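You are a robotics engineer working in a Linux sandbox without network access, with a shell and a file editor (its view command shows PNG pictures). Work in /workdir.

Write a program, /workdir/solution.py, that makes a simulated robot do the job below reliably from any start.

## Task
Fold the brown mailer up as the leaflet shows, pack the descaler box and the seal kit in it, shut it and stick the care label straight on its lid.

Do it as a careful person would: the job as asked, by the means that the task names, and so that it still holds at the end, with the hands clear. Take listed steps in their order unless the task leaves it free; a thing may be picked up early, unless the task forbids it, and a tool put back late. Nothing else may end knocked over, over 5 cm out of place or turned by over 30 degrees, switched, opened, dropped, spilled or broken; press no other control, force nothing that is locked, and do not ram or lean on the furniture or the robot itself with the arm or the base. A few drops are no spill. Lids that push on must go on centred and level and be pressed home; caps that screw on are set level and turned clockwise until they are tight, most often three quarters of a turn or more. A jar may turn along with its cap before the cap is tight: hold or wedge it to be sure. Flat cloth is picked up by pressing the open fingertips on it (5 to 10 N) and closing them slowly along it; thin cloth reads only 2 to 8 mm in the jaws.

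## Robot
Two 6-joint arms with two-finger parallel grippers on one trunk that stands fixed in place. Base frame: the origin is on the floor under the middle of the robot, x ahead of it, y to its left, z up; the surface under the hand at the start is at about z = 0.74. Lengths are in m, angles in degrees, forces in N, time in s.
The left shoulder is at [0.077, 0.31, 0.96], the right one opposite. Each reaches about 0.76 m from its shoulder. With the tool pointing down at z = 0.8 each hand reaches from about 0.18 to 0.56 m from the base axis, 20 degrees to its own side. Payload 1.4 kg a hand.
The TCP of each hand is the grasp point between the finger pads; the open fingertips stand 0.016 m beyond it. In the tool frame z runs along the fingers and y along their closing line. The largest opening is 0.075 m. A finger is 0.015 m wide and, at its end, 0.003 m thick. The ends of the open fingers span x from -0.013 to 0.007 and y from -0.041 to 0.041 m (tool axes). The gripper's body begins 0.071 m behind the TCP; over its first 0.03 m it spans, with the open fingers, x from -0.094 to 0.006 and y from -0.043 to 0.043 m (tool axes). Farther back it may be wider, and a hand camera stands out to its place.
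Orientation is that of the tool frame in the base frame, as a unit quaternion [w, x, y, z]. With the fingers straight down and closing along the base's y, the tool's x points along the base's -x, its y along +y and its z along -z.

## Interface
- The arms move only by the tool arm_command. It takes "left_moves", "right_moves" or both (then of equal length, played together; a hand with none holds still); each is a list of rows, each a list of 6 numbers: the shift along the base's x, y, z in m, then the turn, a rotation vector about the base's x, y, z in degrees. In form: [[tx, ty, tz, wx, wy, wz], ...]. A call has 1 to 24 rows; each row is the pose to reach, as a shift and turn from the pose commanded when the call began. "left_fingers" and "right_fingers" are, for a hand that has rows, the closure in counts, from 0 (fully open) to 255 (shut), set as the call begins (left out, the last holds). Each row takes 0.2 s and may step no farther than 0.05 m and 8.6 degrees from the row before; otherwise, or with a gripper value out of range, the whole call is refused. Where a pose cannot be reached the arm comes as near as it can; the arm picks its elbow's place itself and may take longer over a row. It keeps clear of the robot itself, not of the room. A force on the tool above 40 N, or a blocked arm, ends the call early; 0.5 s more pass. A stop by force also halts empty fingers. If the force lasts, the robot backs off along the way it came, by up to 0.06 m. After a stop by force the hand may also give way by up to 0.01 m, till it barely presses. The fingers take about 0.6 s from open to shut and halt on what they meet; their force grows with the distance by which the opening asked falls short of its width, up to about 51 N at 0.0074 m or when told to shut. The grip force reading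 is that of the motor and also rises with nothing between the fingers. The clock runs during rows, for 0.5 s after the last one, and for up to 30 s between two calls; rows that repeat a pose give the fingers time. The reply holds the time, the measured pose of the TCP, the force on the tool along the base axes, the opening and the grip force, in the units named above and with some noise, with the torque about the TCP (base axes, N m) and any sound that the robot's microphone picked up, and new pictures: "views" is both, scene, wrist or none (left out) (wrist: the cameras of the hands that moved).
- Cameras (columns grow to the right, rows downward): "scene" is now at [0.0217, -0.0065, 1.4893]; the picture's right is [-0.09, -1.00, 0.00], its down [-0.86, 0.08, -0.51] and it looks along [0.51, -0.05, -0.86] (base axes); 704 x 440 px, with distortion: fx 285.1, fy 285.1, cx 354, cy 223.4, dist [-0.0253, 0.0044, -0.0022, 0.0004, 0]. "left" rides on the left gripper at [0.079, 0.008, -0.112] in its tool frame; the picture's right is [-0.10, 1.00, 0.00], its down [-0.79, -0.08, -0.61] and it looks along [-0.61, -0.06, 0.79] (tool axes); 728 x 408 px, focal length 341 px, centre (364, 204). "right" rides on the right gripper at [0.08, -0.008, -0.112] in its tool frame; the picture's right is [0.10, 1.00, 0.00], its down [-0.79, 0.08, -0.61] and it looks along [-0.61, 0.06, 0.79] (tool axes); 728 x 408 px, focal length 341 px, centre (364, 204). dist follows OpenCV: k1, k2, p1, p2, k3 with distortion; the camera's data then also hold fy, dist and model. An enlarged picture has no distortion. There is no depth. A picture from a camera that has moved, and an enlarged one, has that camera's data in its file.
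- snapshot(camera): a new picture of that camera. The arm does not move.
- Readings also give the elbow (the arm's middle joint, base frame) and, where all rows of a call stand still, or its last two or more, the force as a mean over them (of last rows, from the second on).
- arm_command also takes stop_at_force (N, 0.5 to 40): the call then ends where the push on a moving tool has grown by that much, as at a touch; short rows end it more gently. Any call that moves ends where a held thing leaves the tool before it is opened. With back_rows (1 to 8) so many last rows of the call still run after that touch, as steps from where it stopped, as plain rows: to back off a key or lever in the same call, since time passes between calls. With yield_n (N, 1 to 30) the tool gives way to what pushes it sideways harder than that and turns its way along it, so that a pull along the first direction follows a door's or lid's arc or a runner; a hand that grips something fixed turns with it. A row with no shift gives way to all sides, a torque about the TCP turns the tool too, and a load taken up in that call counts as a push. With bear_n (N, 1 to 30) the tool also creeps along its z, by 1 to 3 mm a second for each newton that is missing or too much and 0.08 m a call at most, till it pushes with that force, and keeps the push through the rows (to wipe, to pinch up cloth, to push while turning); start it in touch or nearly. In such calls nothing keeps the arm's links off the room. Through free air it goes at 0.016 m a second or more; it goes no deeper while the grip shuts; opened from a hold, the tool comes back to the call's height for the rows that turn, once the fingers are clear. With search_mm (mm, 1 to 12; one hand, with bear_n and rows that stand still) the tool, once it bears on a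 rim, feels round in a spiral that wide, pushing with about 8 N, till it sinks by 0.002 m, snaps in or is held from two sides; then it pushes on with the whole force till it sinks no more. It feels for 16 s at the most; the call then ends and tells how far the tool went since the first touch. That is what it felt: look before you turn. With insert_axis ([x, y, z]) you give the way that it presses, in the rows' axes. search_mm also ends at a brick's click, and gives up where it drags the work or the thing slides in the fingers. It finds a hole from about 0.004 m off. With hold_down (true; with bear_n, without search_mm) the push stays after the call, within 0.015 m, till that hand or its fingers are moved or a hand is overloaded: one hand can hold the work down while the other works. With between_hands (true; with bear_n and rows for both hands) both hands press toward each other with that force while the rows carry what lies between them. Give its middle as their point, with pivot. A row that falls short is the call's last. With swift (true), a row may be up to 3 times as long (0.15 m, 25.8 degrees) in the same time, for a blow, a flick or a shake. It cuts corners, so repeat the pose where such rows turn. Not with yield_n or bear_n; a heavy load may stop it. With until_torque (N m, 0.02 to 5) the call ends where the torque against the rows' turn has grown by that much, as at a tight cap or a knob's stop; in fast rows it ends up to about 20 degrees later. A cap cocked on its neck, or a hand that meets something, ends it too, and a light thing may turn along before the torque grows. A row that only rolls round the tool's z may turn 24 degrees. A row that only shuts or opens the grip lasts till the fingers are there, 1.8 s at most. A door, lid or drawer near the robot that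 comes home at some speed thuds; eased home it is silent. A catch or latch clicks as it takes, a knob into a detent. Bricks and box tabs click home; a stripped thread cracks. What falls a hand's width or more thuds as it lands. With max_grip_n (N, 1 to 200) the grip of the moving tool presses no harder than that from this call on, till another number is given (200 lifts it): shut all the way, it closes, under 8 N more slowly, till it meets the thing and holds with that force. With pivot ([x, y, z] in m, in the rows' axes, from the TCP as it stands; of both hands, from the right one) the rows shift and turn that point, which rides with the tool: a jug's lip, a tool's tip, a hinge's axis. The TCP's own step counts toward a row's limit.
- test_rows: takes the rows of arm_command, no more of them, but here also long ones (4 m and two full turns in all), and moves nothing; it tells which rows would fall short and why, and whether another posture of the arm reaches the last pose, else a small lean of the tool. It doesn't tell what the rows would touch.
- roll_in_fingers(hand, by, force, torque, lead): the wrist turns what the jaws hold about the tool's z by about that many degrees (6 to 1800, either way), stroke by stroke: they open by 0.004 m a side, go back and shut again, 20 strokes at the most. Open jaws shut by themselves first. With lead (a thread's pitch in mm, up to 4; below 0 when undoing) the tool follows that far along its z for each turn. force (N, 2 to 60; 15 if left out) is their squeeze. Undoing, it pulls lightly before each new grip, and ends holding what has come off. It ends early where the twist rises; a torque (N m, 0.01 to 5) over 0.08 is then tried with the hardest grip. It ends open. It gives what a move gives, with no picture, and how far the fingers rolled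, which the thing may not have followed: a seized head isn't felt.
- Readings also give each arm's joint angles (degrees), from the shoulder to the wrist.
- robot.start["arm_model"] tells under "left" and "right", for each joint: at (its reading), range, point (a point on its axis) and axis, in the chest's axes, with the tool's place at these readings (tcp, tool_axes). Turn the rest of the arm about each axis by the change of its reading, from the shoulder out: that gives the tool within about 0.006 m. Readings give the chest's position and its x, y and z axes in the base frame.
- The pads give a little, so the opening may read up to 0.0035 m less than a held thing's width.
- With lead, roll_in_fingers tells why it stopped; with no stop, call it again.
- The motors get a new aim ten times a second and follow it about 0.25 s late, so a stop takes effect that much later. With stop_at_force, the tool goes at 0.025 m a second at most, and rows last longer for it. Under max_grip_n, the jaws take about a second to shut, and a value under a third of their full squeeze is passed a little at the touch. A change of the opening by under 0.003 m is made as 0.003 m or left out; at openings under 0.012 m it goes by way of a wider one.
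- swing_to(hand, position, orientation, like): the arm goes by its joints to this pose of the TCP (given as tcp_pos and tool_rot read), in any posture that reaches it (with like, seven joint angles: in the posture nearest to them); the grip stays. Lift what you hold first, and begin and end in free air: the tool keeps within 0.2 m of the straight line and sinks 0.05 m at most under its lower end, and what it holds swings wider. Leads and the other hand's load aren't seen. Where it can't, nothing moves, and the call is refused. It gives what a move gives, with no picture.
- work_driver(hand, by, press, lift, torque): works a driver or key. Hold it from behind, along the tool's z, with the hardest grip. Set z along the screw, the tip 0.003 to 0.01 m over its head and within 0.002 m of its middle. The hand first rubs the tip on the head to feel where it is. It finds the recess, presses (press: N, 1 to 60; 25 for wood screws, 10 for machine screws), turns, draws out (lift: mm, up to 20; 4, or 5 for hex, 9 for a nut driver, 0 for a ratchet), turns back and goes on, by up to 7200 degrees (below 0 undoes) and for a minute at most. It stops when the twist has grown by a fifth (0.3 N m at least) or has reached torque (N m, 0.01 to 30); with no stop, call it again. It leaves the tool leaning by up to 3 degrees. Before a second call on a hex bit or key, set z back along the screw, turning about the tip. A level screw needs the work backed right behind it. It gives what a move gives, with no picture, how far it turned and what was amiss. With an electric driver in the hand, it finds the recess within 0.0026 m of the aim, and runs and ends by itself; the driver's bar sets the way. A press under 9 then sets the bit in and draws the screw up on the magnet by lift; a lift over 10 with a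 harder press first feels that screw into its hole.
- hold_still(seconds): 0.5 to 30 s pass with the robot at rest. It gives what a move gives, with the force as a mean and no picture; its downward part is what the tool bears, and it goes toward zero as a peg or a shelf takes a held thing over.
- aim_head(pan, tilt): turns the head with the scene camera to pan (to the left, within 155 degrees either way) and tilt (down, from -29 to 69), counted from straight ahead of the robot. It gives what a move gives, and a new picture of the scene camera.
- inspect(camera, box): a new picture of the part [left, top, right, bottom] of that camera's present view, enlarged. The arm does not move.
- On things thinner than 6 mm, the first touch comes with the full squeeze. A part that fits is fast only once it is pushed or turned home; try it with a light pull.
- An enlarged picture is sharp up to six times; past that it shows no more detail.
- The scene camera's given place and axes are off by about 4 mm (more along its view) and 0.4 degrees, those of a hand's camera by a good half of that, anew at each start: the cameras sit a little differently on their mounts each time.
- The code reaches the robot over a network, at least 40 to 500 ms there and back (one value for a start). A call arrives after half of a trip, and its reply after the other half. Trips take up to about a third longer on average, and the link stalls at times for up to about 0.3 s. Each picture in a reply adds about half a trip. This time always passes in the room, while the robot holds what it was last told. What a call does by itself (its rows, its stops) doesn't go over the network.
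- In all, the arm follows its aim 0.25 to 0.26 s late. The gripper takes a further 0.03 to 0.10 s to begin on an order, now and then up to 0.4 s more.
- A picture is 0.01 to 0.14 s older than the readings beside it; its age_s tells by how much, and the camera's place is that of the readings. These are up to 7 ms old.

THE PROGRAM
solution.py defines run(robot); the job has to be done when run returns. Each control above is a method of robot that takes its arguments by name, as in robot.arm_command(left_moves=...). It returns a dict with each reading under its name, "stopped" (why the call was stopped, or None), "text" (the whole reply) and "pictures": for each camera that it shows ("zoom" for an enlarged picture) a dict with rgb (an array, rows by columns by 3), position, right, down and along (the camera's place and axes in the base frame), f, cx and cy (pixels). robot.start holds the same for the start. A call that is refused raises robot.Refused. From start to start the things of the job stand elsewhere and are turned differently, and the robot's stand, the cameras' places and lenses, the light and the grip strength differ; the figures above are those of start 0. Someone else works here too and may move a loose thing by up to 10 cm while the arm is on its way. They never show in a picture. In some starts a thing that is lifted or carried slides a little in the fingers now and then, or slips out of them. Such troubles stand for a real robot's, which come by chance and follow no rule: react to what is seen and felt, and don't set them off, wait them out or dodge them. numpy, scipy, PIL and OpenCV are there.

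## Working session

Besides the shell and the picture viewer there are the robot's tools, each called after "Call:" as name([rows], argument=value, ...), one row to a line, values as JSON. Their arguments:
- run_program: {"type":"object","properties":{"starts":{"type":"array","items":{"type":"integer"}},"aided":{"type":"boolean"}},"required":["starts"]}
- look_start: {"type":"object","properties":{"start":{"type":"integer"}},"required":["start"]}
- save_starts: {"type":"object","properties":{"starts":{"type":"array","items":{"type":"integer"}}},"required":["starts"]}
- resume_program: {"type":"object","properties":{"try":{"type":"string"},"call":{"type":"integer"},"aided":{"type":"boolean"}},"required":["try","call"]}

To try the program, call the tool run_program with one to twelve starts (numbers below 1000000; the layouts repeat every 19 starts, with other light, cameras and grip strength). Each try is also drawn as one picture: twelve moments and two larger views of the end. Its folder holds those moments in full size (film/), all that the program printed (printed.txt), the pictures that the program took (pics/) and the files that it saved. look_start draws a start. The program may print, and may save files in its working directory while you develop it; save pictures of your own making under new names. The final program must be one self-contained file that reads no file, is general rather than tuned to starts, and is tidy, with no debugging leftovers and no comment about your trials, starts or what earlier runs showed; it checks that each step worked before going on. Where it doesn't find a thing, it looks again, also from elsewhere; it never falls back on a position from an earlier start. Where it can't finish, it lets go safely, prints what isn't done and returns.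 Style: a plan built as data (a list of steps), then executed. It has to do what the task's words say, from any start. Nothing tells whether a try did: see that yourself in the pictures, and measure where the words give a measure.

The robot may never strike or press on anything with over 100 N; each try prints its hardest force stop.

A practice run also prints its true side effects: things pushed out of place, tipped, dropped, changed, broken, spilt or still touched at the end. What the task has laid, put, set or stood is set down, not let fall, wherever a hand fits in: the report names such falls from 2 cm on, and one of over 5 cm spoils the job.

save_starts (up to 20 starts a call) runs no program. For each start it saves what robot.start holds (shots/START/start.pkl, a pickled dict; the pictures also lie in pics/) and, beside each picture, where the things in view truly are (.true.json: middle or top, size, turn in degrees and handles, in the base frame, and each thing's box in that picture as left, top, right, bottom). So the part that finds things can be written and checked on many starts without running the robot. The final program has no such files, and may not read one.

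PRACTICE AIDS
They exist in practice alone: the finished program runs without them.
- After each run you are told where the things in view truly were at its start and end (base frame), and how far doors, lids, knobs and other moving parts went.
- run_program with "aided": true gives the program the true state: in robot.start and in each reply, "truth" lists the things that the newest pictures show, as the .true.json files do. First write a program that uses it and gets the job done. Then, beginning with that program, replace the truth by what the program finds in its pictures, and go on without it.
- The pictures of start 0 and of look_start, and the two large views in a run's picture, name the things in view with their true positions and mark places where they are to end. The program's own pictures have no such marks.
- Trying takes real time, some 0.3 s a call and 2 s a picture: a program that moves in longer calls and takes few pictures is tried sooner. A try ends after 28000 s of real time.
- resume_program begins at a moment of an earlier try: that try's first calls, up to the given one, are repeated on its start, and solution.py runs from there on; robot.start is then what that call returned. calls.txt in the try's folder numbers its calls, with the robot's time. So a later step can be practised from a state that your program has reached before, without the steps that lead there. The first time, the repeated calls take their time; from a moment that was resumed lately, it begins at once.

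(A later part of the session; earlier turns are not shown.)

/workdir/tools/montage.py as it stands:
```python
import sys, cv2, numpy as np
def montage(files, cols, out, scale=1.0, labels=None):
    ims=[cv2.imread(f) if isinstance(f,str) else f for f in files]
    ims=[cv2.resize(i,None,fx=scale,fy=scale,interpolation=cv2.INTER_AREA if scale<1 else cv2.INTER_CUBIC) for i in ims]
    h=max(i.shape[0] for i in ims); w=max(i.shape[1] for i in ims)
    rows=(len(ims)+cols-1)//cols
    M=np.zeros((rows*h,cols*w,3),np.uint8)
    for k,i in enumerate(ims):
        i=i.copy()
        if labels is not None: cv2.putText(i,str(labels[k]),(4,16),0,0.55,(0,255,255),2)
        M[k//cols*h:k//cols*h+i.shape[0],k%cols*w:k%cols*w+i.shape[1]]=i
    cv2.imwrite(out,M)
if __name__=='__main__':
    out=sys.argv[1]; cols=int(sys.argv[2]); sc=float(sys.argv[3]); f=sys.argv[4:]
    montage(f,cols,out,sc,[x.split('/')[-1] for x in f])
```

```bash
cd /workdir && cat lib/x2.py lib/x3.py
```

```text
from scipy.optimize import least_squares
from scipy.ndimage import map_coordinates
ZT=0.74
def cardness(rgb):
    f=cv2.GaussianBlur(rgb.astype(np.float32),(0,0),0.7)+8
    return np.log(f[...,0]/f[...,1])*0.6+np.log(f[...,0]/f[...,2])*0.4, f.mean(2)
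def samples(P,step=0.003):
    S=[];T=[]
    for a,b in zip(P,np.roll(P,-1,0)):
        L=np.linalg.norm(b-a)
        if L<0.006: continue
        n=max(1,int(L/step))
        for k in range(n): S.append(a+(b-a)*(k+.5)/n); T.append((b-a)/L)
    return A(S),A(T)
def movecam(c,x):
    d=dict(c); R=rv(x[3:6]); d['position']=c['position']+x[:3]*1e-3
    for k in('right','down','along'): d[k]=R@c[k]
    return d
def fitflat(c,view,x,prior,ranges):
    """view(x)->(camera, origin, rotation)"""
    S0,T0=samples(flat_outline()); N0=np.cross(T0,[0,0,1]); x0=x.copy()
    cn,br=cardness(c['rgb'])
    def pr(x,P):
        d,o,Rm=view(x); return proj(d,P@Rm.T+o)
    for rg in ranges:
        u=pr(x,S0); t=pr(x,S0+T0*1e-3)-u; t/=np.linalg.norm(t,axis=1)[:,None]; n=np.c_[t[:,1],-t[:,0]]
        n*=np.sign(((pr(x,S0+N0*1e-3)-u)*n).sum(1))[:,None]
        k=np.arange(-rg-3,rg+3.1,0.5); Q=u[:,None]+n[:,None]*k[None,:,None]-0.5
        v=map_coordinates(cn,[Q[...,1],Q[...,0]],order=1,cval=np.nan); b=map_coordinates(br,[Q[...,1],Q[...,0]],order=1,cval=np.nan)
        g=v[:,:-8]-v[:,8:]; g[(np.minimum(b[:,:-8],b[:,8:])<70)|~np.isfinite(g)]=0
        d,o,Rm=view(x)
        i=g.argmax(1); gm=g.max(1); ok=(gm>0.12)&((S0@Rm.T+o-d['position'])@d['along']>0.02)
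        wg=np.clip(g-0.6*gm[:,None],0,None)*(np.abs(np.arange(g.shape[1])[None]-i[:,None])<8); off=(wg*k[4:-4]).sum(1)/(wg.sum(1)+1e-9)
        tg=u+n*off[:,None]
        if ok.sum()<30: return None
        f=lambda x:np.r_[((pr(x,S0[ok])-tg[ok])*n[ok]).sum(1),(x-x0)/prior]
        r=least_squares(f,x,loss='cauchy',f_scale=max(0.5,rg/6)); x=r.x
    res=r.fun[:-len(x)]
    return x,int((np.abs(res)<1).sum()),r.jac.T@r.jac
KP=A([80,80,80,20,10,10.])
BAND=A([.14,.4,.24,.33,.22,.18])
class Arm:
    PRIOR=A([.7,.7,.7,2,2,2.5]+[6,6,4,.6,.6,.6]+[2,2,2,.22,.22,.22]+[.06,.08,.35])
    def __init__(s,h,start):
        s.h=h; s.K=Kin(start['arm_model'][h],A(start['chest position'])); s.th=np.zeros(len(s.PRIOR)); s.obs=[]
        s.q=s.K.q0.copy(); s.dir=np.zeros(6); s.bias=np.zeros(6); s.goal=None
    def grav(s,q):
        p,R,P,W=s.K.fk(q,True)
        com=A([(P[1]+P[2])/2,(P[2]+P[3])/2,(P[3]+P[4])/2,P[5],P[5]+R[:,2]*0.05]); m=A([1.47,.98,.47,.4,.6])
        return A([np.cross(com[j-1:]-P[j],[0,0,-9.81])@W[j]@m[j-1:] for j in(1,2,3)])
    def fk(s,q,th=None,g=None):
        th=s.th if th is None else th; q=q+th[:6]; q[1:4]+=th[18:21]*(s.grav(q) if g is None else g)
        p,R=s.K.fk(q); B=rv(th[9:12]); o=s.K.pt[1]
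        return o+th[6:9]*1e-3+B@(p-o),B@R
    def jq(s,r):
        return s.K.ik(A(r[s.h+'_tcp_pos']),q2R(r[s.h+'_tool_rot']),A(r[s.h+'_joint angles'])[s.K.ix],n=3)[0]
    def pose(s,r): return s.fk(s.jq(r))
    def ik(s,p,R,q):
        for _ in range(3):
            pn,Rn=s.K.fk(q); pt,Rt=s.fk(q)
            q,e=s.K.ik(pn+p-pt,R@Rt.T@Rn,q)
        return q,e
    def camera(s,c,r,th=None,q=None,g=None):
        th=s.th if th is None else th; q=s.jq(r) if q is None else q
        p0,R0=A(r[s.h+'_tcp_pos']),s.K.fk(q)[1]; p,R=s.fk(q,th,g); d=dict(c)
        d['position']=p+R@(R0.T@(c['position']-p0)+th[12:15]*1e-3); M=R@rv(th[15:18])@R0.T
        for k in('right','down','along'): d[k]=M@c[k]
        return d
    def see(s,r,o,Rm):
        c=r['pictures'][s.h]; c0=s.camera(c,r)
        fit=fitflat(c,lambda x:(movecam(c0,x),o,Rm),np.zeros(6),A([20,20,20,4,4,4.]),(40,25,12,6,4,3) if len(s.obs)<3 else (15,8,4,3))
        if fit is None or fit[1]<140: print('  cal: bad view'); return None
        x,n,I=fit; d=movecam(c0,x); del d['rgb']
        lever=(s.pose(r)[0]-d['position'])*1e3*np.pi/180; G=np.eye(6); G[:3,3:]=-np.cross(np.eye(3),lever).T
        C=np.linalg.inv(I)*1.0+G@np.diag(A([.5,.5,.4,.12,.12,.12])**2)@G.T
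        q=s.jq(r)
        s.obs.append(({k:v for k,v in c.items() if k!='rgb'},{s.h+'_tcp_pos':r[s.h+'_tcp_pos']},q,s.grav(q),d,np.linalg.inv(np.linalg.cholesky(C))))
        s.solve(); return (x[:3]+np.cross(x[3:],lever)).round(1),x[3:].round(2),n
    def solve(s):
        ax=lambda c:A([c['right'],c['down'],c['along']]).T
        def f(th):
            out=[(th-s.MEAN)/s.PRIOR]
            for c,r,q,g,d,W in s.obs:
                e=s.camera(c,r,th,q,g); M=ax(e)@ax(d).T
                out.append(W@np.r_[(e['position']-d['position'])*1e3,np.degrees(A([M[2,1]-M[1,2],M[0,2]-M[2,0],M[1,0]-M[0,1]])/2)])
            return np.concatenate(out)
        s.th=least_squares(f,s.th,loss='soft_l1',f_scale=2,max_nfev=6).x
    MEAN=A([0]*18+[.05,.08,.35])
TIP=A([0.0005,0,0.016])
class W(X):
    def __init__(s,robot):
        X.__init__(s,robot); s.arm={h:Arm(h,robot.start) for h in('left','right')}; s.scx=np.zeros(6); s.o=None
        for h,a in s.arm.items(): a.goal=a.pose(s.last)
    def dump(s,name='state'):
        pickle.dump({k:v for k,v in s.__dict__.items() if k not in('r','last','log','arm')}|{'arm':{h:{k:v for k,v in a.__dict__.items() if k!='K'}|{'Kd':a.K.__dict__} for h,a in s.arm.items()}},open(f'{name}_{s.n}.pkl','wb'))
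    @classmethod
    def load(cls,robot,f):
        s=cls.__new__(cls); d=pickle.load(open('/workdir/runs/'+f,'rb')); arms=d.pop('arm'); s.__dict__.update(d); s.r=robot; s.last=robot.start; s.log=[('start',{},s.strip(robot.start))]; s.arm={}
        for h,v in arms.items():
            a=Arm.__new__(Arm); a.K=Kin.__new__(Kin); a.K.__dict__.update(v.pop('Kd')); a.__dict__.update(v); s.arm[h]=a
        return s
    def tip(s,h):
        p,R=s.arm[h].pose(s.last); return p+R@s.pt(h),R
    def pt(s,h): return getattr(s.arm[h],'pt',TIP)
    def use(s,h,y=0,x=0,z=0): s.arm[h].pt=TIP+A([x,y,z])*1e-3
    def B(s,u,v,z): return s.o*[1,1,0]+s.Rm@A([u,v,z])*1e-3+[0,0,ZT]
    def toB(s,p): return (p-s.o*[1,1,0]-[0,0,ZT])@s.Rm*1e3
    def plan(s,h,wps,step,deg):
        a=s.arm[h]; TIP=s.pt(h); p,R=a.goal; p=p+R@TIP; F=getattr(a,'F',np.zeros(3)); out=[]
        for wp in wps:
            p1=A(wp[0],float); R1=R if wp[1] is None else wp[1]; w=rvec(R1@R.T); F1=s.Rm@A(wp[2],float) if len(wp)>2 else np.zeros(3)
            n=int(max(1,np.ceil(np.linalg.norm(p1-p)/step-1e-6),np.ceil(np.linalg.norm(w)/deg-1e-6),np.ceil(np.linalg.norm(F1-F)/2)))
            out+=[(p+(p1-p)*k/n,rv(w*k/n)@R,F+(F1-F)*k/n) for k in range(1,n+1)]; p,R,F=p1,R1,F1
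        return [(p-R@TIP,R,F) for p,R,F in out]
    def mv(s,left=None,right=None,lf=None,rf=None,step=0.025,deg=5,views=None,hold=0,**kw):
        P={h:s.plan(h,w,step,deg) for h,w in(('left',left),('right',right)) if w is not None}
        C={}
        for h,path in P.items():
            a=s.arm[h]; C[h]=[]
            for p,R,F in path:
                q,e=a.ik(p,R,a.q)
                if e>2e-3: print('  IK fail',h,s.toB(p).round(),q.round(),round(e,4))
                a.dir=np.clip(a.dir+(q-a.q)/0.15,-1,1); a.q=q
                push=np.degrees(a.K.jac(q).T@np.r_[F,np.cross(R@s.pt(h),F)]/KP)
                C[h].append(a.K.fk(np.clip(q+a.dir*BAND+a.bias+push,a.K.lim[:,0]+.1,a.K.lim[:,1]-.1)))
            a.goal=path[-1][:2]; a.F=path[-1][2]
        r=s.go(left=C.get('left'),right=C.get('right'),lf=lf,rf=rf,step=0.049,deg=8.5,views=views,hold=hold,**kw)
        if r['stopped']:
            for h in P: s.arm[h].goal=s.arm[h].pose(s.last); s.arm[h].q=s.arm[h].jq(s.last)
        return r
    def rep(s,tag='',hs=('left','right')):
        out=f'#{s.n} {tag}'
        for h in hs:
            p,R=s.tip(h); g,Rg=s.arm[h].goal
            out+=f' | {h[0]} {np.round(s.toB(p),1)} e{np.round((p-g-Rg@s.pt(h))@s.Rm*1e3,1)} F{np.round(A(s.last[h+"_wrist_force"])@s.Rm,1)} w{s.last[h+"_grip_width"]*1e3:.1f}'
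        print(out)
    def zoom(s,P=None,m=5):
        if P is None: P=[s.B(u,v,z) for u in(-200,200) for v in(-105,250) for z in(0,)]+[s.B(0,50,200)]
        s.truth={}
        r=s.call('inspect',camera='scene',box=boxof(s.sc,P,m)); return movecam(r['pictures']['zoom'],s.scx)
    def angs(s,pr=True):
        a={n:s.truth['brown mailer '+t]['now'] for n,t in TNAME.items() if 'brown mailer '+t in s.truth}; m=s.truth.get('brown mailer',{})
        if pr: print('    ang',' '.join(f'{k}={v:.0f}' for k,v in a.items() if abs(v)>0.6),'| at',m.get('centre'),m.get('yaw'),m.get('tilt'))
        return a
    def locate(s,first=False):
        c=s.zoom([s.B(u,v,0) for u in(-205,205) for v in(-110,110)]+[s.B(u,250,0) for u in(-125,125)],m=10); o,Rm=s.o,s.Rm
        view=lambda x:(movecam(c,x[3:]),o+[x[0]*1e-3,x[1]*1e-3,0],Rz(x[2])@Rm)
        k=1 if first else 1e-3
        x,n,I=fitflat(c,view,np.zeros(9),A([50,50,10]+list(k*A([3,3,4,.3,.3,.3]))),(30,15,8,4,3))
        _,s.o,s.Rm=view(x)
        if first: s.scx=x[3:]
        print('locate',s.o,np.degrees(np.arctan2(s.Rm[1,0],s.Rm[0,0])).round(2),n,x[3:].round(2))
PARK={'left':([0.27,0.40,0.93],DOWN),'right':([0.27,-0.40,0.93],DOWN)}
def tool(yaw,tx=0,ty=0): return rv([tx,ty,0])@Rz(yaw)@DOWN
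def calibrate(x):
    m=x.truth['brown mailer']; c=A(m['centre']); x.o=c*[1,1,0]+[0,0,0.7408]; x.Rm=Rz(m['yaw'])
    x.mv(left=[PARK['left']],right=[PARK['right']])
    r=x.call('aim_head',pan=float(np.degrees(np.arctan2(c[1],c[0])))/2,tilt=62); x.sc=r['pictures']['scene']
    x.locate(True); mid=x.B(0,45,0)
    for h,sg in(('right',1),('left',-1)):
        for yaw,tx,ty,d in[(0,15,-10,.12),(-30,30,0,.09),(20,0,-25,.08),(60,35,5,.10),(100,10,-25,.09),(130,25,10,.1),(80,-15,0,.09),(30,-10,15,.1)]:
            R=tool(sg*yaw,sg*tx,ty); al=R@A([-.35,0,.94]); cam=mid-al*(d+.12)/-al[2]; p=cam-R@A([.08,0,-.128])
            q,e=x.arm[h].ik(p-R@TIP,R,x.arm[h].q)
            if e>1e-4 or p[2]<0.78: print('skip',h,yaw,p); continue
            r=x.mv(**{h:[(p,R)]},views='wrist',deg=7,step=.035,hold=1); print(h,yaw,x.arm[h].see(r,x.o,x.Rm),end=''); x.rep(hs=[h])
        print(x.arm[h].th.round(2))
        x.mv(**{h:[(x.tip(h)[0]*[1,1,0]+[0,0,.88],None),PARK[h]]})

c_=lambda a:np.cos(np.radians(a)); s_=lambda a:np.sin(np.radians(a))
def pr(x,tag,keys=None,hs=('left','right')):
    a=x.angs(0); m=x.truth.get('brown mailer',{}); out=f'#{x.n} {tag}'
    for h in hs: out+=f' {h[0]}{x.toB(x.tip(h)[0]).round(0).astype(int)}F{(A(x.last[h+"_wrist_force"])@x.Rm).round(0).astype(int)}'
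    out+=' '+' '.join(f'{k}={v:.0f}' for k,v in a.items() if (abs(v)>0.9 if keys is None else k in keys))
    if m: out+=f' @{x.toB(A(m["centre"])).round(0).astype(int)} {(m["yaw"]-np.degrees(np.arctan2(x.Rm[1,0],x.Rm[0,0]))+180)%360-180:.0f} t{m["tilt"]}'
    print(out); return a
def retruth(x):
    m=x.truth['brown mailer']; x.o=A(m['centre'])*[1,1,0]+[0,0,.7408]; x.Rm=Rz(m['yaw'])
def run(robot):
    x=W.load(robot,STATE) if STATE else W(robot); t0=time.time()
    try: main(x)
    finally: x.save(); x.dump(); print('end call',x.n,'real',round(time.time()-t0))
from collections import namedtuple
import re
Z=A([0,0,1.])
HAND={1:'right',-1:'left'}; SD={1:'R',-1:'L'}
Way=namedtuple('Way','p o F pt',defaults=((0,0,0),(0,0,0),(0,0)))
def Move(ways,jaw=None,step=25,hold=0,tag=None,**kw): return dict(ways=ways,jaw=jaw or {},step=step,hold=hold,tag=tag,kw=kw)
def one(sg,ways,jaw=None,**k): return Move({sg:ways},None if jaw is None else {sg:jaw},**k)
def world(x,sg,w):
    m=A([sg,1,1.]); yaw,tu,tv=w.o
    return x.B(*(A(w.p)*m)),x.Rm@rv([0,sg*tu,0])@rv([-tv,0,0])@Rz(90+sg*yaw)@DOWN,x.Rm@(A(w.F)*m),TIP+A([w.pt[0],sg*w.pt[1],0])*1e-3
def rows(x,sg,ways,state,step,deg=6):
    """state: tcp,R,F -> list of (tcp,R,F,pt)"""
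    p,R,F=state; out=[]
    for w in ways:
        if isinstance(w,(int,float)): out.append(None); p1=p*[1,1,0]+[0,0,ZT+w*1e-3]-(R@TIP)*[0,0,1]; R1=R; F1=np.zeros(3); pt=np.zeros(3); out.pop()
        else: p1,R1,F1,pt=world(x,sg,w)
        p=p+R@pt; t=rvec(R1@R.T)
        n=int(max(1,np.ceil(np.linalg.norm(p1-p)/step*1e3-1e-6),np.ceil(np.linalg.norm(t)/deg-1e-6),np.ceil(np.linalg.norm(F1-F)/2.5)))
        for k in range(1,n+1):
            Rk=rv(t*k/n)@R; out.append((p+(p1-p)*k/n-Rk@pt,Rk,F+(F1-F)*k/n,pt))
        p,R,F=out[-1][:3]
    return out
def play(x,moves,quiet=False):
    for m in moves:
        C={}
        for sg,ways in m['ways'].items():
            a=x.arm[HAND[sg]]; path=rows(x,sg,ways,(*a.goal,getattr(a,'Fw',np.zeros(3))),m['step']); c=C[HAND[sg]]=[]
            for p,R,F,pt in path:
                q,e=a.ik(p,R,a.q)
                if e>2e-3: raise RuntimeError(f'IK {m["tag"]} {sg} {x.toB(p).round()} {q.round()}')
                a.dir=np.clip(a.dir+(q-a.q)/0.15,-1,1); a.q=q
                push=np.degrees(a.K.jac(q).T@np.r_[F,np.cross(R@pt,F)]/KP)
                c.append(a.K.fk(np.clip(q+a.dir*BAND+a.bias+push,a.K.lim[:,0]+.1,a.K.lim[:,1]-.1)))
            a.goal=path[-1][:2]; a.Fw=path[-1][2]; a.pt=path[-1][3] if path[-1][3].any() else TIP
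        J={sg:round(255*(1-w/75)) for sg,w in m['jaw'].items()}
        x.go(left=C.get('left'),right=C.get('right'),lf=J.get(-1),rf=J.get(1),step=.049,deg=8.5,hold=m['hold'],**m['kw'])
        if m['tag'] and not quiet:
            out=f"#{x.n} {m['tag']}"
            for sg in m['ways']:
                h=HAND[sg]; a=x.arm[h]; p=x.tip(h)[0]; out+=f' {h[0]}{x.toB(p).round().astype(int)}e{((p-a.goal[0]-a.goal[1]@a.pt)@x.Rm*1e3).round().astype(int)}'
            print(out,angs(x))
def angs(x):
    a=x.angs(0); m=x.truth.get('brown mailer'); out=' '.join(f'{k}={v:.0f}' for k,v in a.items() if abs(v)>1.4)
    if m:
        d=x.toB(A(m['centre'])); dy=(m['yaw']-np.degrees(np.arctan2(x.Rm[1,0],x.Rm[0,0]))+180)%360-180
        if np.abs(d[:2]).max()>2 or abs(dy)>1.2 or m['tilt']: out+=f' @{d.round().astype(int)} {dy:.0f} t{m["tilt"]}'
    return out
def dry(x,moves):
    st={sg:(*x.arm[HAND[sg]].goal,np.zeros(3)) for sg in(1,-1)}; L=[]
    for i,m in enumerate(moves):
        P={sg:rows(x,sg,w,st[sg],40,12) for sg,w in m['ways'].items()}
        for k in range(max(map(len,P.values()))):
            for sg in P: st[sg]=P[sg][min(k,len(P[sg])-1)][:3]
            L.append((i,m['tag'],dict(st)))
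    bad=0
    for j in range(0,len(L),21):
        k={}
        for sg in(1,-1):
            a=x.arm[HAND[sg]]; p0,R0=x.cmd[HAND[sg]]; q=a.q; out=[]
            for i,tag,s in L[j:j+21]:
                q,e=a.ik(*s[sg][:2],q); p,R=a.K.fk(q); out.append([float(v) for v in(*(p-p0),*rvec(R@R0.T))])
                if e>2e-3: print(' dry IK',i,tag,sg,x.toB(s[sg][0]).round(),q.round()); bad+=1; break
            out+=out[-1:]*(len(L[j:j+21])-len(out)); k[HAND[sg]+'_moves']=[[out[0][0],out[0][1]-sg*.08,out[0][2]+.05]+out[0][3:]]+out
        t=x.r.test_rows(**k)['text']; x.ntest=getattr(x,'ntest',0)+1
        for hand,rs,n,why in re.findall(r'(\w+) hand would fall short: row ([\d, ]+) \(row (\d+): ([^;]*);',t):
            rs=[int(r) for r in rs.split(',') if int(r)>1]
            if rs: i,tag,s=L[j+rs[0]-2]; print(' dry',hand,'move',i,tag,len(rs),why[:40],x.toB(s[1][0]).round(),x.toB(s[-1][0]).round()); bad+=1
    if bad: raise RuntimeError('dry')
def park(*sgs): return [Move({sg:[120,Way((230,-50,130),(0,10,0))] for sg in sgs})]
def hold(sg,u,v,o,N=24): return [one(sg,[Way((u,v,100),o),Way((u,v,10),o),Way((u,v,3),o),Way((u,v,3),o,(0,0,-N))],0)]
def unhold(sg): return [one(sg,[4,100])]
class Flap:
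    def __init__(s,sg,name,O,e,L,yaw,k,lean=0):
        s.sg=sg; s.name=name; s.O=A([*O,0]); s.e=A([*e,0.]); s.L=L; s.yaw=yaw; s.lean=lean; s.k=k; s.w=75
        s.side=np.sign(A([-c_(yaw),-s_(yaw),0])@s.e)
    def o(s,t): return (s.yaw,t*s.e[0]+s.lean*abs(s.e[1]),t*s.e[1]-s.lean*abs(s.e[0]))
    def at(s,d,z,t=3,Fd=0,Fz=0): return Way(s.O+s.e*d+Z*z,s.o(t),Fd*s.e+Fz*Z,(0,s.side*s.w/2))
    def mv(s,w,**k): return one(s.sg,w,**k)
    def land(s): L=s.L; return [s.at(L+8,8),s.at(L+4,3),s.at(L+4,0,3,0,-3)]
    def push(s,F=4.5): L=s.L; return [s.at(L,0,3,-F,-3),s.at(L,0,3,-F-1.5,-3),s.at(L,0,3,-F)]
    def lift(s,top=30,F=4.5):
        L=s.L; s.w=75
        return [s.mv([s.at(L+12,80),s.at(L+10,15)],jaw=75),s.mv(s.land(),step=5),
            s.mv(s.push(F)+[s.at(L,2.5,3,-F)]*2+[s.at(L+1,2.5),s.at(L+3,0,3,0,-3)],step=2),
            s.mv(s.push(F)+[s.at(L*c_(a),L*s_(a),3,-F*c_(a),-F*s_(a)*.5) for a in(2,4,6,8,11,14,18,22,26,30,35,40,45) if a<=top],step=8,hold=2,tag='lift '+s.name),
            s.mv([s.at(L+8,L*s_(top))],tag='rel')]
    def arc(s,a,t,ov,load=1,Fin=0):
        m=max(a,90-t); f=load*s.k*np.radians(min(.55*a+3,75))/(s.L-ov)*1e3; fin=Fin*np.clip((70-a)/25,0,1)
        return s.at(s.L*c_(a)-ov*c_(m)+1*s_(m),max(0,.75+s.L*s_(a)-ov*s_(m)-1.5*c_(m)*(a>90)),t,-f*s_(a)-fin*c_(a),f*c_(a)-fin*s_(a))
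    def fold(s,a0,a1,T=20,ov=10,Fin=3): return [s.arc(a,float(np.interp(a,[10,40,120,170],[3,T,T,12])),ov,1,Fin) for a in np.r_[np.arange(a0,a1,8),a1]]
    def back(s,a0,a1,ov=10): return [s.arc(a,15,ov,(a-a1)/(a0-a1)) for a in np.linspace(a0,a1,6)]
```

```bash
cd /workdir && cat lib/x4.py exp/e22.py exp/e19.py && cat tools/geo.py && cat scratch/ear.py
```

```text
class Flap(Flap):
    def lift(s,top=45,F=4.5):
        L=s.L; s.w=75
        return [s.mv([s.at(L+12,80),s.at(L+10,15)],jaw=75),s.mv(s.land(),step=5),
            s.mv(s.push(F)+[s.at(L,2.5,3,-F)]*2+[s.at(L+1,2.5),s.at(L+3,0,3,0,-3)],step=2),
            s.mv(s.push(F)+[s.at(L*c_(a),L*s_(a),3,-F*c_(a),-F*s_(a)*.5) for a in(2,4,6,8,11,14,18,22,26,30,35,40,45) if a<=top],step=8,hold=2,tag='lift '+s.name),
            s.mv([s.at(L*c_(a)+k,L*s_(a),3,-F) for a,F,k in((36,2,0),(28,1,0),(22,0,0),(16,0,2),(14,0,10))],step=3),s.mv([80],tag='rel')]
    def bite(s,t=22):
        L=s.L; s.w=0
        return [s.mv([s.at(L+14,80,t)],jaw=0),s.mv([s.at(L+14,12,t)]),s.mv([s.at(L+8,4,t),s.at(L-2,4,t,-1)],step=4,tag='bite')]
    def arc(s,a,t=22,Fin=0,f=.7,ov=9):
        m=max(a,100-t); return s.at(s.L*c_(a)-ov*c_(m)+2.5*s_(m),max(1,.75+s.L*s_(a)-ov*s_(m)-2*c_(m)*(a>90)),t,-f*s_(a)-Fin*c_(a),f*c_(a)-Fin*s_(a))
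def earway(s,e,o,r=34,z=None,f=.5):
    z=np.interp(e,[0,60,100,150],[7,11,10,5]) if z is None else z
    d=A([c_(e),-s*s_(e),0]); n=A([-s_(e),-s*c_(e),0])
    return Way(A([78.4,s*46,z])+r*d-n*(6*abs(c_(e))+1.7*abs(s_(e))+.75),o,f*n)
def frontear(sg):
    E=[-10,10,30,50,90,130,150,170]; o=lambda e:(np.interp(e,E,[-55,-55,-48,-45,-45,-45,-42,-35]),np.interp(e,E,[7,7,7,9,21,35,40,35]),np.interp(e,E,[-10,-14,-20,-25,-26,-14,-6,4]))
    W=lambda e,**k:earway(-1,e,o(e),36,**k)
    return [one(sg,[Way((125,-80,90),o(0)),Way((113,-76,8),o(-10))],0),one(sg,[W(e) for e in range(-20,41,10)],tag='fe40'),one(sg,[W(e) for e in range(50,151,10)],tag='fe150'),
        one(sg,[W(e,f=1) for e in(160,170)],hold=15,tag='fe170'),one(sg,[W(e,z=5,f=0) for e in range(160,89,-14)]+[Way((100,-15,8),o(90)),80],tag='rel')]
def backear(sg):
    E=[0,34,51,68,85,102,119,136,160]; o=lambda e:(np.interp(e,E,[0,0,0,0,0,-8,-18,-28,-35]),np.interp(e,E,[40,40,42,45,48,50,50,50,48]),np.interp(e,E,[5,-5,-15,-25,-28,-30,-30,-30,-32]))
    return [one(sg,[Way((150,75,90),o(0)),Way((150,75,12),o(0)),Way((112,72,8),o(0))],0),one(sg,[earway(1,e,o(e)) for e in range(-10,91,10)],tag='be90'),one(sg,[earway(1,e,o(e)) for e in range(100,141,10)],tag='be140'),
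        one(sg,[earway(1,e,o(e),f=1) for e in(150,160,166)],hold=20,tag='be166'),one(sg,[earway(1,e,o(e),z=5,f=0) for e in range(150,89,-15)]+[Way((100,8,8),o(90)),Way((130,0,80),o(90))],tag='rel')]
def lidway(w,rho,t=50,f=.5,u=58,lean=0):
    n=A([0,-s_(w),c_(w)]); return Way(A([u,46+rho*c_(w),.75+rho*s_(w)])-n*(6*s_(w)+2*abs(c_(w))+.75),(0,t,lean),f*n)
def backwall(sg,wing):
    W=lambda u,z,t,F=0:Way((u,156,z),(0,t,-18),(F,0,0))
    up=lambda w,f=.4:(lambda y:y._replace(F=y.F+[np.interp(w,[30,70],[-1.5,0]),0,0]))(lidway(w,np.interp(w,[20,70,90,120],[110,105,85,50]),np.interp(w,[10,40,130,150],[54,50,50,45]),f,np.interp(w,[10,45,80],[75,70,58]),np.interp(w,[20,60],[-18,0])))
    M=wing.bite()+[wing.mv([wing.arc(a,t,1,.4) for a,t in((20,26),(26,32),(32,38))],step=8,tag='w32')]
    M+=[one(sg,[W(98,5,46),W(88,4,52,-1),W(77,4,54,-1.5)],step=5,tag='in'),one(sg,[up(w) for w in(5,10,15,20,30,40)],step=8,tag='40'),one(sg,[up(w) for w in(50,60,70,80,85)],step=12,tag='85'),
        one(sg,[lidway(w,105,f=0,u=62) for w in range(75,14,-10)],step=12,tag='15')]+unhold(-sg)+hold(-sg,126,0,(0,30,0))
    M+=[one(sg,[lidway(w,105,f=.2,u=62) for w in range(25,76,10)]+[up(w) for w in range(80,131,10)],step=12,tag='130'),
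        one(sg,[up(w,f) for w,f in((140,1),(150,2),(158,3),(165,4))],step=10,hold=20,tag='165'),one(sg,[up(165,4)],hold=10,tag='165'),
        one(sg,[lidway(w,48,50,0) for w in range(150,74,-10)],step=8),one(sg,[Way((150,75,70),(0,45,0))],tag='rel')]
    return M
def frontwall(f):
    return f.bite()+[f.mv([f.arc(a,22,2) for a in range(16,65,8)],step=8,tag='64'),f.mv([f.arc(a,22) for a in range(72,137,8)],step=8,tag='136'),
        f.mv([f.arc(a,22,0,k) for a,k in((144,1.5),(152,2.5),(160,3.5),(165,4))],step=8,hold=20,tag='165'),f.mv([f.arc(a,22,0,0) for a in range(150,69,-10)]+[90],step=8,tag='rel')]
STATE='037_start14/a_55.pkl'
def main(x):
    x.call('snapshot',camera='scene')
    side=Flap(1,'side',(141,-15),(1,0),58.6,0,.04); front=Flap(1,'front',(50,-46),(0,-1),57.8,90,.136); wing=Flap(1,'wing',(72.8,158),(1,0),49.7,0,.07,15)
    play(x,unhold(-1)+hold(-1,35,-12,(0,40,-25))+backwall(1,wing)); x.zoom(); retruth(x); x.dump('b'); print('b',x.n)
    play(x,[one(1,[Way((170,-20,100),(0,30,0)),Way((100,-120,100),(90,0,-22))])]+frontwall(front)); x.zoom(); retruth(x); x.dump('c'); print('c',x.n)
    play(x,[one(1,[Way((170,-60,100),(0,30,0))])]+backear(1)+frontear(1)); x.zoom(); retruth(x); print(angs(x))
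STATE='031_start14/state_49.pkl'
def earway(s,e,o,r=34,z=None,load=1):
    z=np.interp(e,[0,60,100,150],[7,12,11,5]) if z is None else z
    d=A([c_(e),-s*s_(e),0]); n=A([-s_(e),-s*c_(e),0]); f=load*.03*np.radians(np.clip(.55*e+3,0,80))/r*1e3
    return Way(A([78.4,s*46,z])+r*d-n*(6*abs(c_(e))+1.7*abs(s_(e))+.75),(o[0],o[1],np.interp(e,[90,150],[0,6])),f*n)
def main(x):
    x.call('snapshot',camera='scene'); retruth(x); o=(0,35,0)
    M=hold(-1,45,10,(0,30,0))
    M+=[one(1,[Way((112,-80,90),o),Way((110,-76,8),o)],0),one(1,[earway(-1,e,o) for e in range(-10,91,10)],tag='90'),one(1,[earway(-1,e,o) for e in range(100,151,10)],tag='150'),
        one(1,[earway(-1,e,o) for e in(160,170,174)],hold=10,tag='174'),one(1,[earway(-1,e,o,z=5,load=(e-90)/80) for e in range(160,89,-14)]+[Way((100,-15,8),o),80],tag='rel')]
    f=Flap(1,'side',(141,-15),(1,0),58.6,0,.04)
    play(x,M); x.dump('mid'); print('calls',x.n)
    L=f.L; M=f.lift(45)[:-1]+[f.mv([f.at(L*c_(a)+k,L*s_(a),3,-F) for a,F,k in((36,2,0),(28,1,0),(22,0,0),(16,0,2),(14,0,10))],step=3,tag='rel'),f.mv([f.at(L+50,25,10)])]
    f.w=0; M+=[f.mv([f.at(L+14,12,22)],jaw=0),f.mv([f.at(L+8,3,22),f.at(L+4,1,22,0,-1),f.at(L,1,22,-2,-1)],step=4,tag='bite')]
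    M+=[f.mv([f.arc(a,t,9,1,2) for a,t in((16,22),(24,25),(32,28),(40,31),(48,34),(56,37),(64,40))],step=8,tag='64')]
    sp=lambda u,z,t,l=0,w=0,F=(0,0,0),v=-10:Way((u,v,z),(0,t,l),F,(0,-w/2))
    M+=[one(1,[sp(145,50,45)],step=8,tag='b0'),
       one(1,[sp(128,52,50,-10)],step=8,tag='b'),one(1,[sp(108,50,55,-20)],step=8,tag='c'),one(1,[sp(84,45,55,-25,F=(-.7,0,0),v=-4)],step=8,tag='d'),
       one(1,[sp(83,45,55,-25,40,(-.7,0,0),-4)],40,tag='open'),one(1,[sp(83,45,25,-25,40,(-.7,0,0),-4)],tag='t25'),one(1,[sp(83,42,0,-25,40,(-.5,0,0),-4)],tag='t0'),
       one(1,[sp(83,25,0,-25,40,(0,0,0),-4)],step=6,tag='down'),one(1,[sp(83,18,0,-25,22,(0,0,0),-4)],22,tag='22'),one(1,[sp(82,16,0,-25,7,(0,0,0),-4)],0,hold=4,tag='pinch',max_grip_n=20)]
    play(x,M); x.zoom()
    play(x,[one(1,[sp(86,16,0,-25,16,(0,0,0),-4)],16,tag='open'),one(1,[100],tag='up')]+park(1)); x.zoom(); print(angs(x))
import sys,pickle; 
for f in ('x0','x1'): exec(open(f'/workdir/lib/{f}.py').read())
c_=lambda a:np.cos(np.radians(a)); s_=lambda a:np.sin(np.radians(a))
def edge(P,step=4):
    return np.concatenate([np.linspace(a,b,int(np.linalg.norm(np.subtract(b,a))/step)+2) for a,b in zip(P,list(P[1:])+[P[0]])])
BL=[(7,0),(-5.5,0),(-20,16),(-45,46),(-75,64),(-94,76),(-94,87),(7,87),(7,71),(7,29),(7,16)]
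def boxpts(lo,hi,step=8):
    g=np.stack(np.meshgrid(*[np.linspace(a,b,int((b-a)/step)+2) for a,b in zip(lo,hi)],indexing='ij'),-1).reshape(-1,3)
    return g[(np.isclose(g,lo)|np.isclose(g,hi)).sum(1)>=2]
def gripper(w=0):
    E=edge(BL,3); t=np.interp(E[:,1],[0,16,29,71],[1.7,4.5,7,23]); P=[]
    for s in(1,-1):
        for k in(0,1): P.append(np.c_[E[:,0],s*np.minimum(w/2+k*t,max(43,w/2+4)),-E[:,1]])
    P+=[boxpts([-94,-43,-117],[6,43,-87]),boxpts([-76,-33,-200],[-11,33,-117],12),boxpts([58,-25,-150],[100,25,-107])]
    return np.concatenate(P)
def orient(o,sg=1):
    yaw,tu,tv=o; return rv([0,sg*tu,0])@rv([-tv,0,0])@Rz(90+sg*yaw)@DOWN
def pdist(Q,P2):
    a=P2; b=np.roll(P2,-1,0); d=b-a; q=Q[:,None,:2]-a; t=np.clip((q*d).sum(2)/(d*d).sum(1),0,1); e=np.linalg.norm(q-t[...,None]*d,axis=2).min(1)
    cr=((a[:,1]>Q[:,None,1])!=(b[:,1]>Q[:,None,1]))&(Q[:,None,0]<d[:,0]*(Q[:,None,1]-a[:,1])/np.where(d[:,1]==0,1e-9,d[:,1])+a[:,0])
    return np.where(cr.sum(1)%2==1,0,e)
def clear(P,ang,names=None):
    F=frames(ang); out={}
    for n in names or PAN:
        Q=(P-[0,0,.75]-F[n][1]*1e3)@F[n][0]; m=np.abs(Q[:,2])<25
        out[n]=np.hypot(pdist(Q[m],A(PAN[n][3],float)),Q[m,2]).min()-.75 if m.any() else 25
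    return out
st=pickle.load(open('/workdir/shots/14/start.pkl','rb')); K=Kin(st['arm_model']['right'],A(st['chest position']))
def reach(p,o,x0,y0,yaw=-90,pt=(0,0,16)):
    Rm=Rz(yaw); R=Rm@orient(o); pw=A([x0,y0,.74])+Rm@A(p)*1e-3-R@A(pt)*1e-3
    q,e=K.ik(pw,R); return e<1e-3, np.minimum(q-K.lim[:,0],K.lim[:,1]-q).min(), q
exec(open('/workdir/tools/geo.py').read())
SM=float(sys.argv[1]); G=gripper(0); import itertools
def place(e,o,s=1,r=34,z=7):
    d=A([c_(e),-s*s_(e),0]); n=A([-s_(e),-s*c_(e),0]); P=G@orient(o).T
    a=P@d+r; h=P[:,2]+z; m=(a>-2)&(a<41.4)&(h<56.5-np.clip(a-17,0,99)*.6); k=(P@n)[m]; i=k.argmax(); hh=h[m][k>k[i]-1].max()
    tip=A([78.4,s*46,z])+r*d-n*(k[i]+.75); return tip,P+tip,hh
O=list(itertools.product(range(-60,91,15),range(0,51,7),range(-35,11,7)))
ang=dict(back=88,front=90,feR=-4,feL=-4,wingR=20,wingL=20)
ES=[0,20,40,60,80,95,105,115,125,135,145,158,170]; C=[]
for e in ES:
    c=[]
    for o in O:
        tip,P,hh=place(e,o); far=np.linalg.norm(G,axis=1)>22
        if hh>22 or P[far,2].min()<6: c.append(1e3); continue
        cl=min(clear(P[far],ang,['lid','wingR','back','front','feR','feL']).values())
        c.append(max(0,10-cl)**2+hh*.3+max(0,P[P[:,2]<85,0].max()-225)*.3)
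    C.append(c)
C=A(C); C[-1,[o[0]<60 for o in O]]=1e4; RR=[orient(o) for o in O]; T=np.einsum('aij,bij->ab',A(RR),A(RR)); D=np.degrees(np.arccos(np.clip((T-1)/2,-1,1)))
V=C[0]; B=[]
for c in C[1:]:
    M=V[:,None]+D**2*SM; B.append(M.argmin(0)); V=M.min(0)+c
i=V.argmin(); path=[i]
for b in B[::-1]: i=b[i]; path.append(i)
for e,i in zip(ES,path[::-1]):
    tip,P,hh=place(e,O[i]); cl=clear(P[np.linalg.norm(G,axis=1)>22],ang,['lid','wingR','back','front','feR','feL'])
    print(e,O[i],tip.round(),round(hh),{k:round(v) for k,v in cl.items() if v<15},[(reach(tip,O[i],x,y)[0],round(reach(tip,O[i],x,y)[1])) for x,y in((.35,-.07),(.4,.07))])
```

```bash
cd /workdir && ls runs | tail -5 && ls runs/041_start14 runs/041_start14/pics runs/041_start14/film && cat tools/tl.py && cat b.sh last.sh
```

```text
037_start14
038_start14
039_start14
040_start14
041_start14
runs/041_start14:
b_74.pkl
c_83.pkl
calls.txt
film
film.png
log.pkl
pics
printed.txt
solution.py
state_95.pkl

runs/041_start14/film:
00_152s.png
01_152s.png
02_152s.png
03_172s.png
04_181s.png
05_191s.png
06_204s.png
07_215s.png
08_226s.png
09_252s.png
10_269s.png
11_269s.png

runs/041_start14/pics:
082_scene.json
082_scene.png
083_scene.json
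083_scene.png
106_zoom.json
106_zoom.png
117_zoom.json
117_zoom.png
132_zoom.json
132_zoom.png
import pickle,sys,glob,numpy as np
R=sorted(glob.glob('/workdir/runs/*'))[-1] if len(sys.argv)<2 or sys.argv[1]=='-' else glob.glob(f'/workdir/runs/{sys.argv[1]}*')[0]
L=pickle.load(open(R+'/log.pkl','rb')); a,b=(int(sys.argv[2]),int(sys.argv[3])) if len(sys.argv)>3 else (0,999)
for i,(n,k,d) in enumerate(L):
    if not a<=i<=b or 'left_tcp_pos' not in d: continue
    m=[t for t in d.get('truth') or [] if t['name']=='brown mailer']
    print(i,d['t'],''.join(h[0]+str(len(k[h+'_moves'])) for h in('left','right') if h+'_moves' in k),*[f"{h[0]}{np.round(np.array(d[h+'_tcp_pos'])*1e3).astype(int)}F{np.round(d[h+'_wrist_force']).astype(int)}" for h in('left','right')],m and (m[0]['centre'],m[0]['yaw'],m[0]['tilt']))
#!/bin/bash
cat "$@" > /workdir/solution.py; python3 -m py_compile /workdir/solution.py
#!/bin/bash
cd /workdir; R=$(ls -d runs/* | tail -1); echo $R; cut -c1-${W:-220} $R/printed.txt | head -${N:-200}
python3 tools/montage.py scratch/a.png ${C:-3} ${S:-0.8} $(ls $R/pics/*.png | grep -v '/000_' | grep "${G:-png}" | tail -${T:-12})
```

View /workdir/start0/pics/000_scene.png

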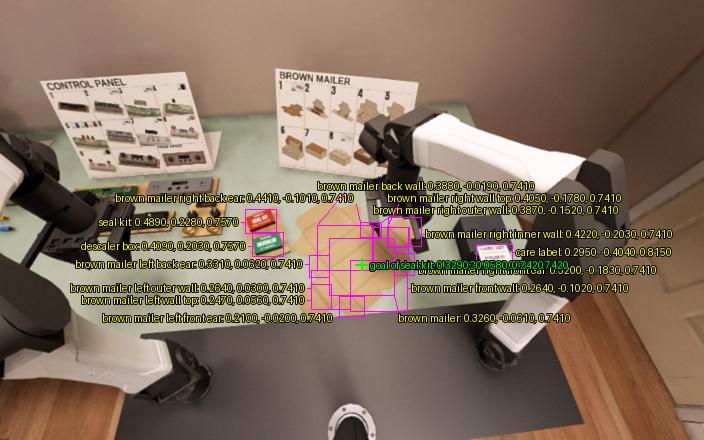

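```bash
cd /workdir && cat runs/041_start14/printed.txt | cut -c1-200; python3 tools/montage.py scratch/a.png 3 0.7 runs/041_start14/pics/*zoom.png
```

```text
#61 bite r[120 156   5]e[-1 -2  1] front=18 wingR=14 topR=4 inR=10
#62 w32 r[113 156  18]e[ 0 -2 -1] front=18 wingR=29 topR=4 inR=10
#63 in r[ 75 153   4]e[-2 -3  0] front=18 wingR=50 topR=4 inR=10
#64 40 r[ 76 131  61]e[ 5 -1 -5] front=18 back=32 lid=5 wingR=53 topR=4 inR=10
#65 85 r[63 66 87]e[ 5  5 -3] front=18 back=81 lid=6 wingR=27 topR=4 inR=10
#66 15 r[ 63 150  22]e[ 1  1 -1] front=18 back=35 wingR=28 topR=4 inR=10
#69 130 r[57 19 49]e[-1  0  6] front=18 back=129 wingR=27 topR=4 inR=10 topL=2
#70 165 r[57  3 29]e[-1  4 11] front=18 back=152 beR=-25 wingR=27 topR=4 inR=10 beL=-25 topL=2
#71 165 r[57  2 28]e[-1  3 10] front=18 back=153 beR=-28 wingR=27 topR=4 inR=10 beL=-28 topL=2
#73 rel r[152  74  70]e[ 2 -1  0] front=18 back=90 beR=-12 wingR=27 topR=4 inR=10 beL=-12 topL=2
b 74
#78 bite r[ 48 -99   6]e[-2  3  2] front=18 back=90 beR=-12 wingR=27 topR=4 inR=10 beL=-12 topL=2
#79 64 r[ 48 -79  40]e[-2 -7 -4] front=53 back=90 beR=-12 wingR=27 topR=4 inR=10 beL=-12 outL=2 topL=2 @[0 0 4] 0 t2
#80 136 r[ 50 -17  36]e[ 0 -5 -1] front=131 back=90 beR=-12 wingR=27 topR=4 inR=10 beL=-12 topL=2
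#81 165 r[50 -6 21]e[ 0 -7  6] front=154 back=90 feR=-28 beR=-12 wingR=27 topR=4 inR=10 feL=-28 beL=-12 topL=2
#82 rel r[ 50 -66  91]e[0 0 1] front=88 back=90 feR=-12 beR=-12 wingR=27 topR=4 inR=10 feL=-12 beL=-12 topL=2
c 83
#86 be90 r[81 11 10]e[ 0 -1  0] front=88 feR=-12 beR=93 wingR=27 topR=4 inR=10 feL=-12 beL=-12 topL=2
#87 be140 r[58 18  7]e[ 1 -1  1] front=88 back=69 feR=-12 beR=110 wingR=27 topR=3 inR=10 feL=-12 beL=-12 topL=2
#88 be166 r[47 30  7]e[ 0 -1  2] front=88 back=52 feR=-12 beR=125 wingR=27 inR=10 feL=-12 beL=-6 topL=2
#89 rel r[132  -1  82]e[ 2 -1  2] front=88 back=52 feR=-12 beR=71 wingR=27 topR=2 inR=7 feL=-12 beL=-8 topL=2
#91 fe40 r[110 -32   9]e[ 0 -4  0] front=89 back=52 feR=28 beR=71 wingR=27 topR=2 inR=7 feL=-12 beL=-8 topL=2
#92 fe150 r[ 49 -20   7]e[-2  2  2] front=85 back=66 feR=150 beR=71 wingR=27 topR=2 inR=7 feL=-12 beL=-8 topL=2
#93 fe170 r[ 43 -34   7]e[-1 -1  2] front=82 back=67 feR=172 beR=89 wingR=27 topR=2 inR=7 feL=-12 beL=-8 topL=2
#94 rel r[101 -16  81]e[ 1 -1  1] front=82 back=67 feR=98 beR=71 wingR=27 topR=2 inR=7 feL=-12 beL=-8 topL=2
feR=98 beR=71 wingR=27 topR=2 inR=7 feL=-12 beL=-8 topL=2
end call 95 real 96
```

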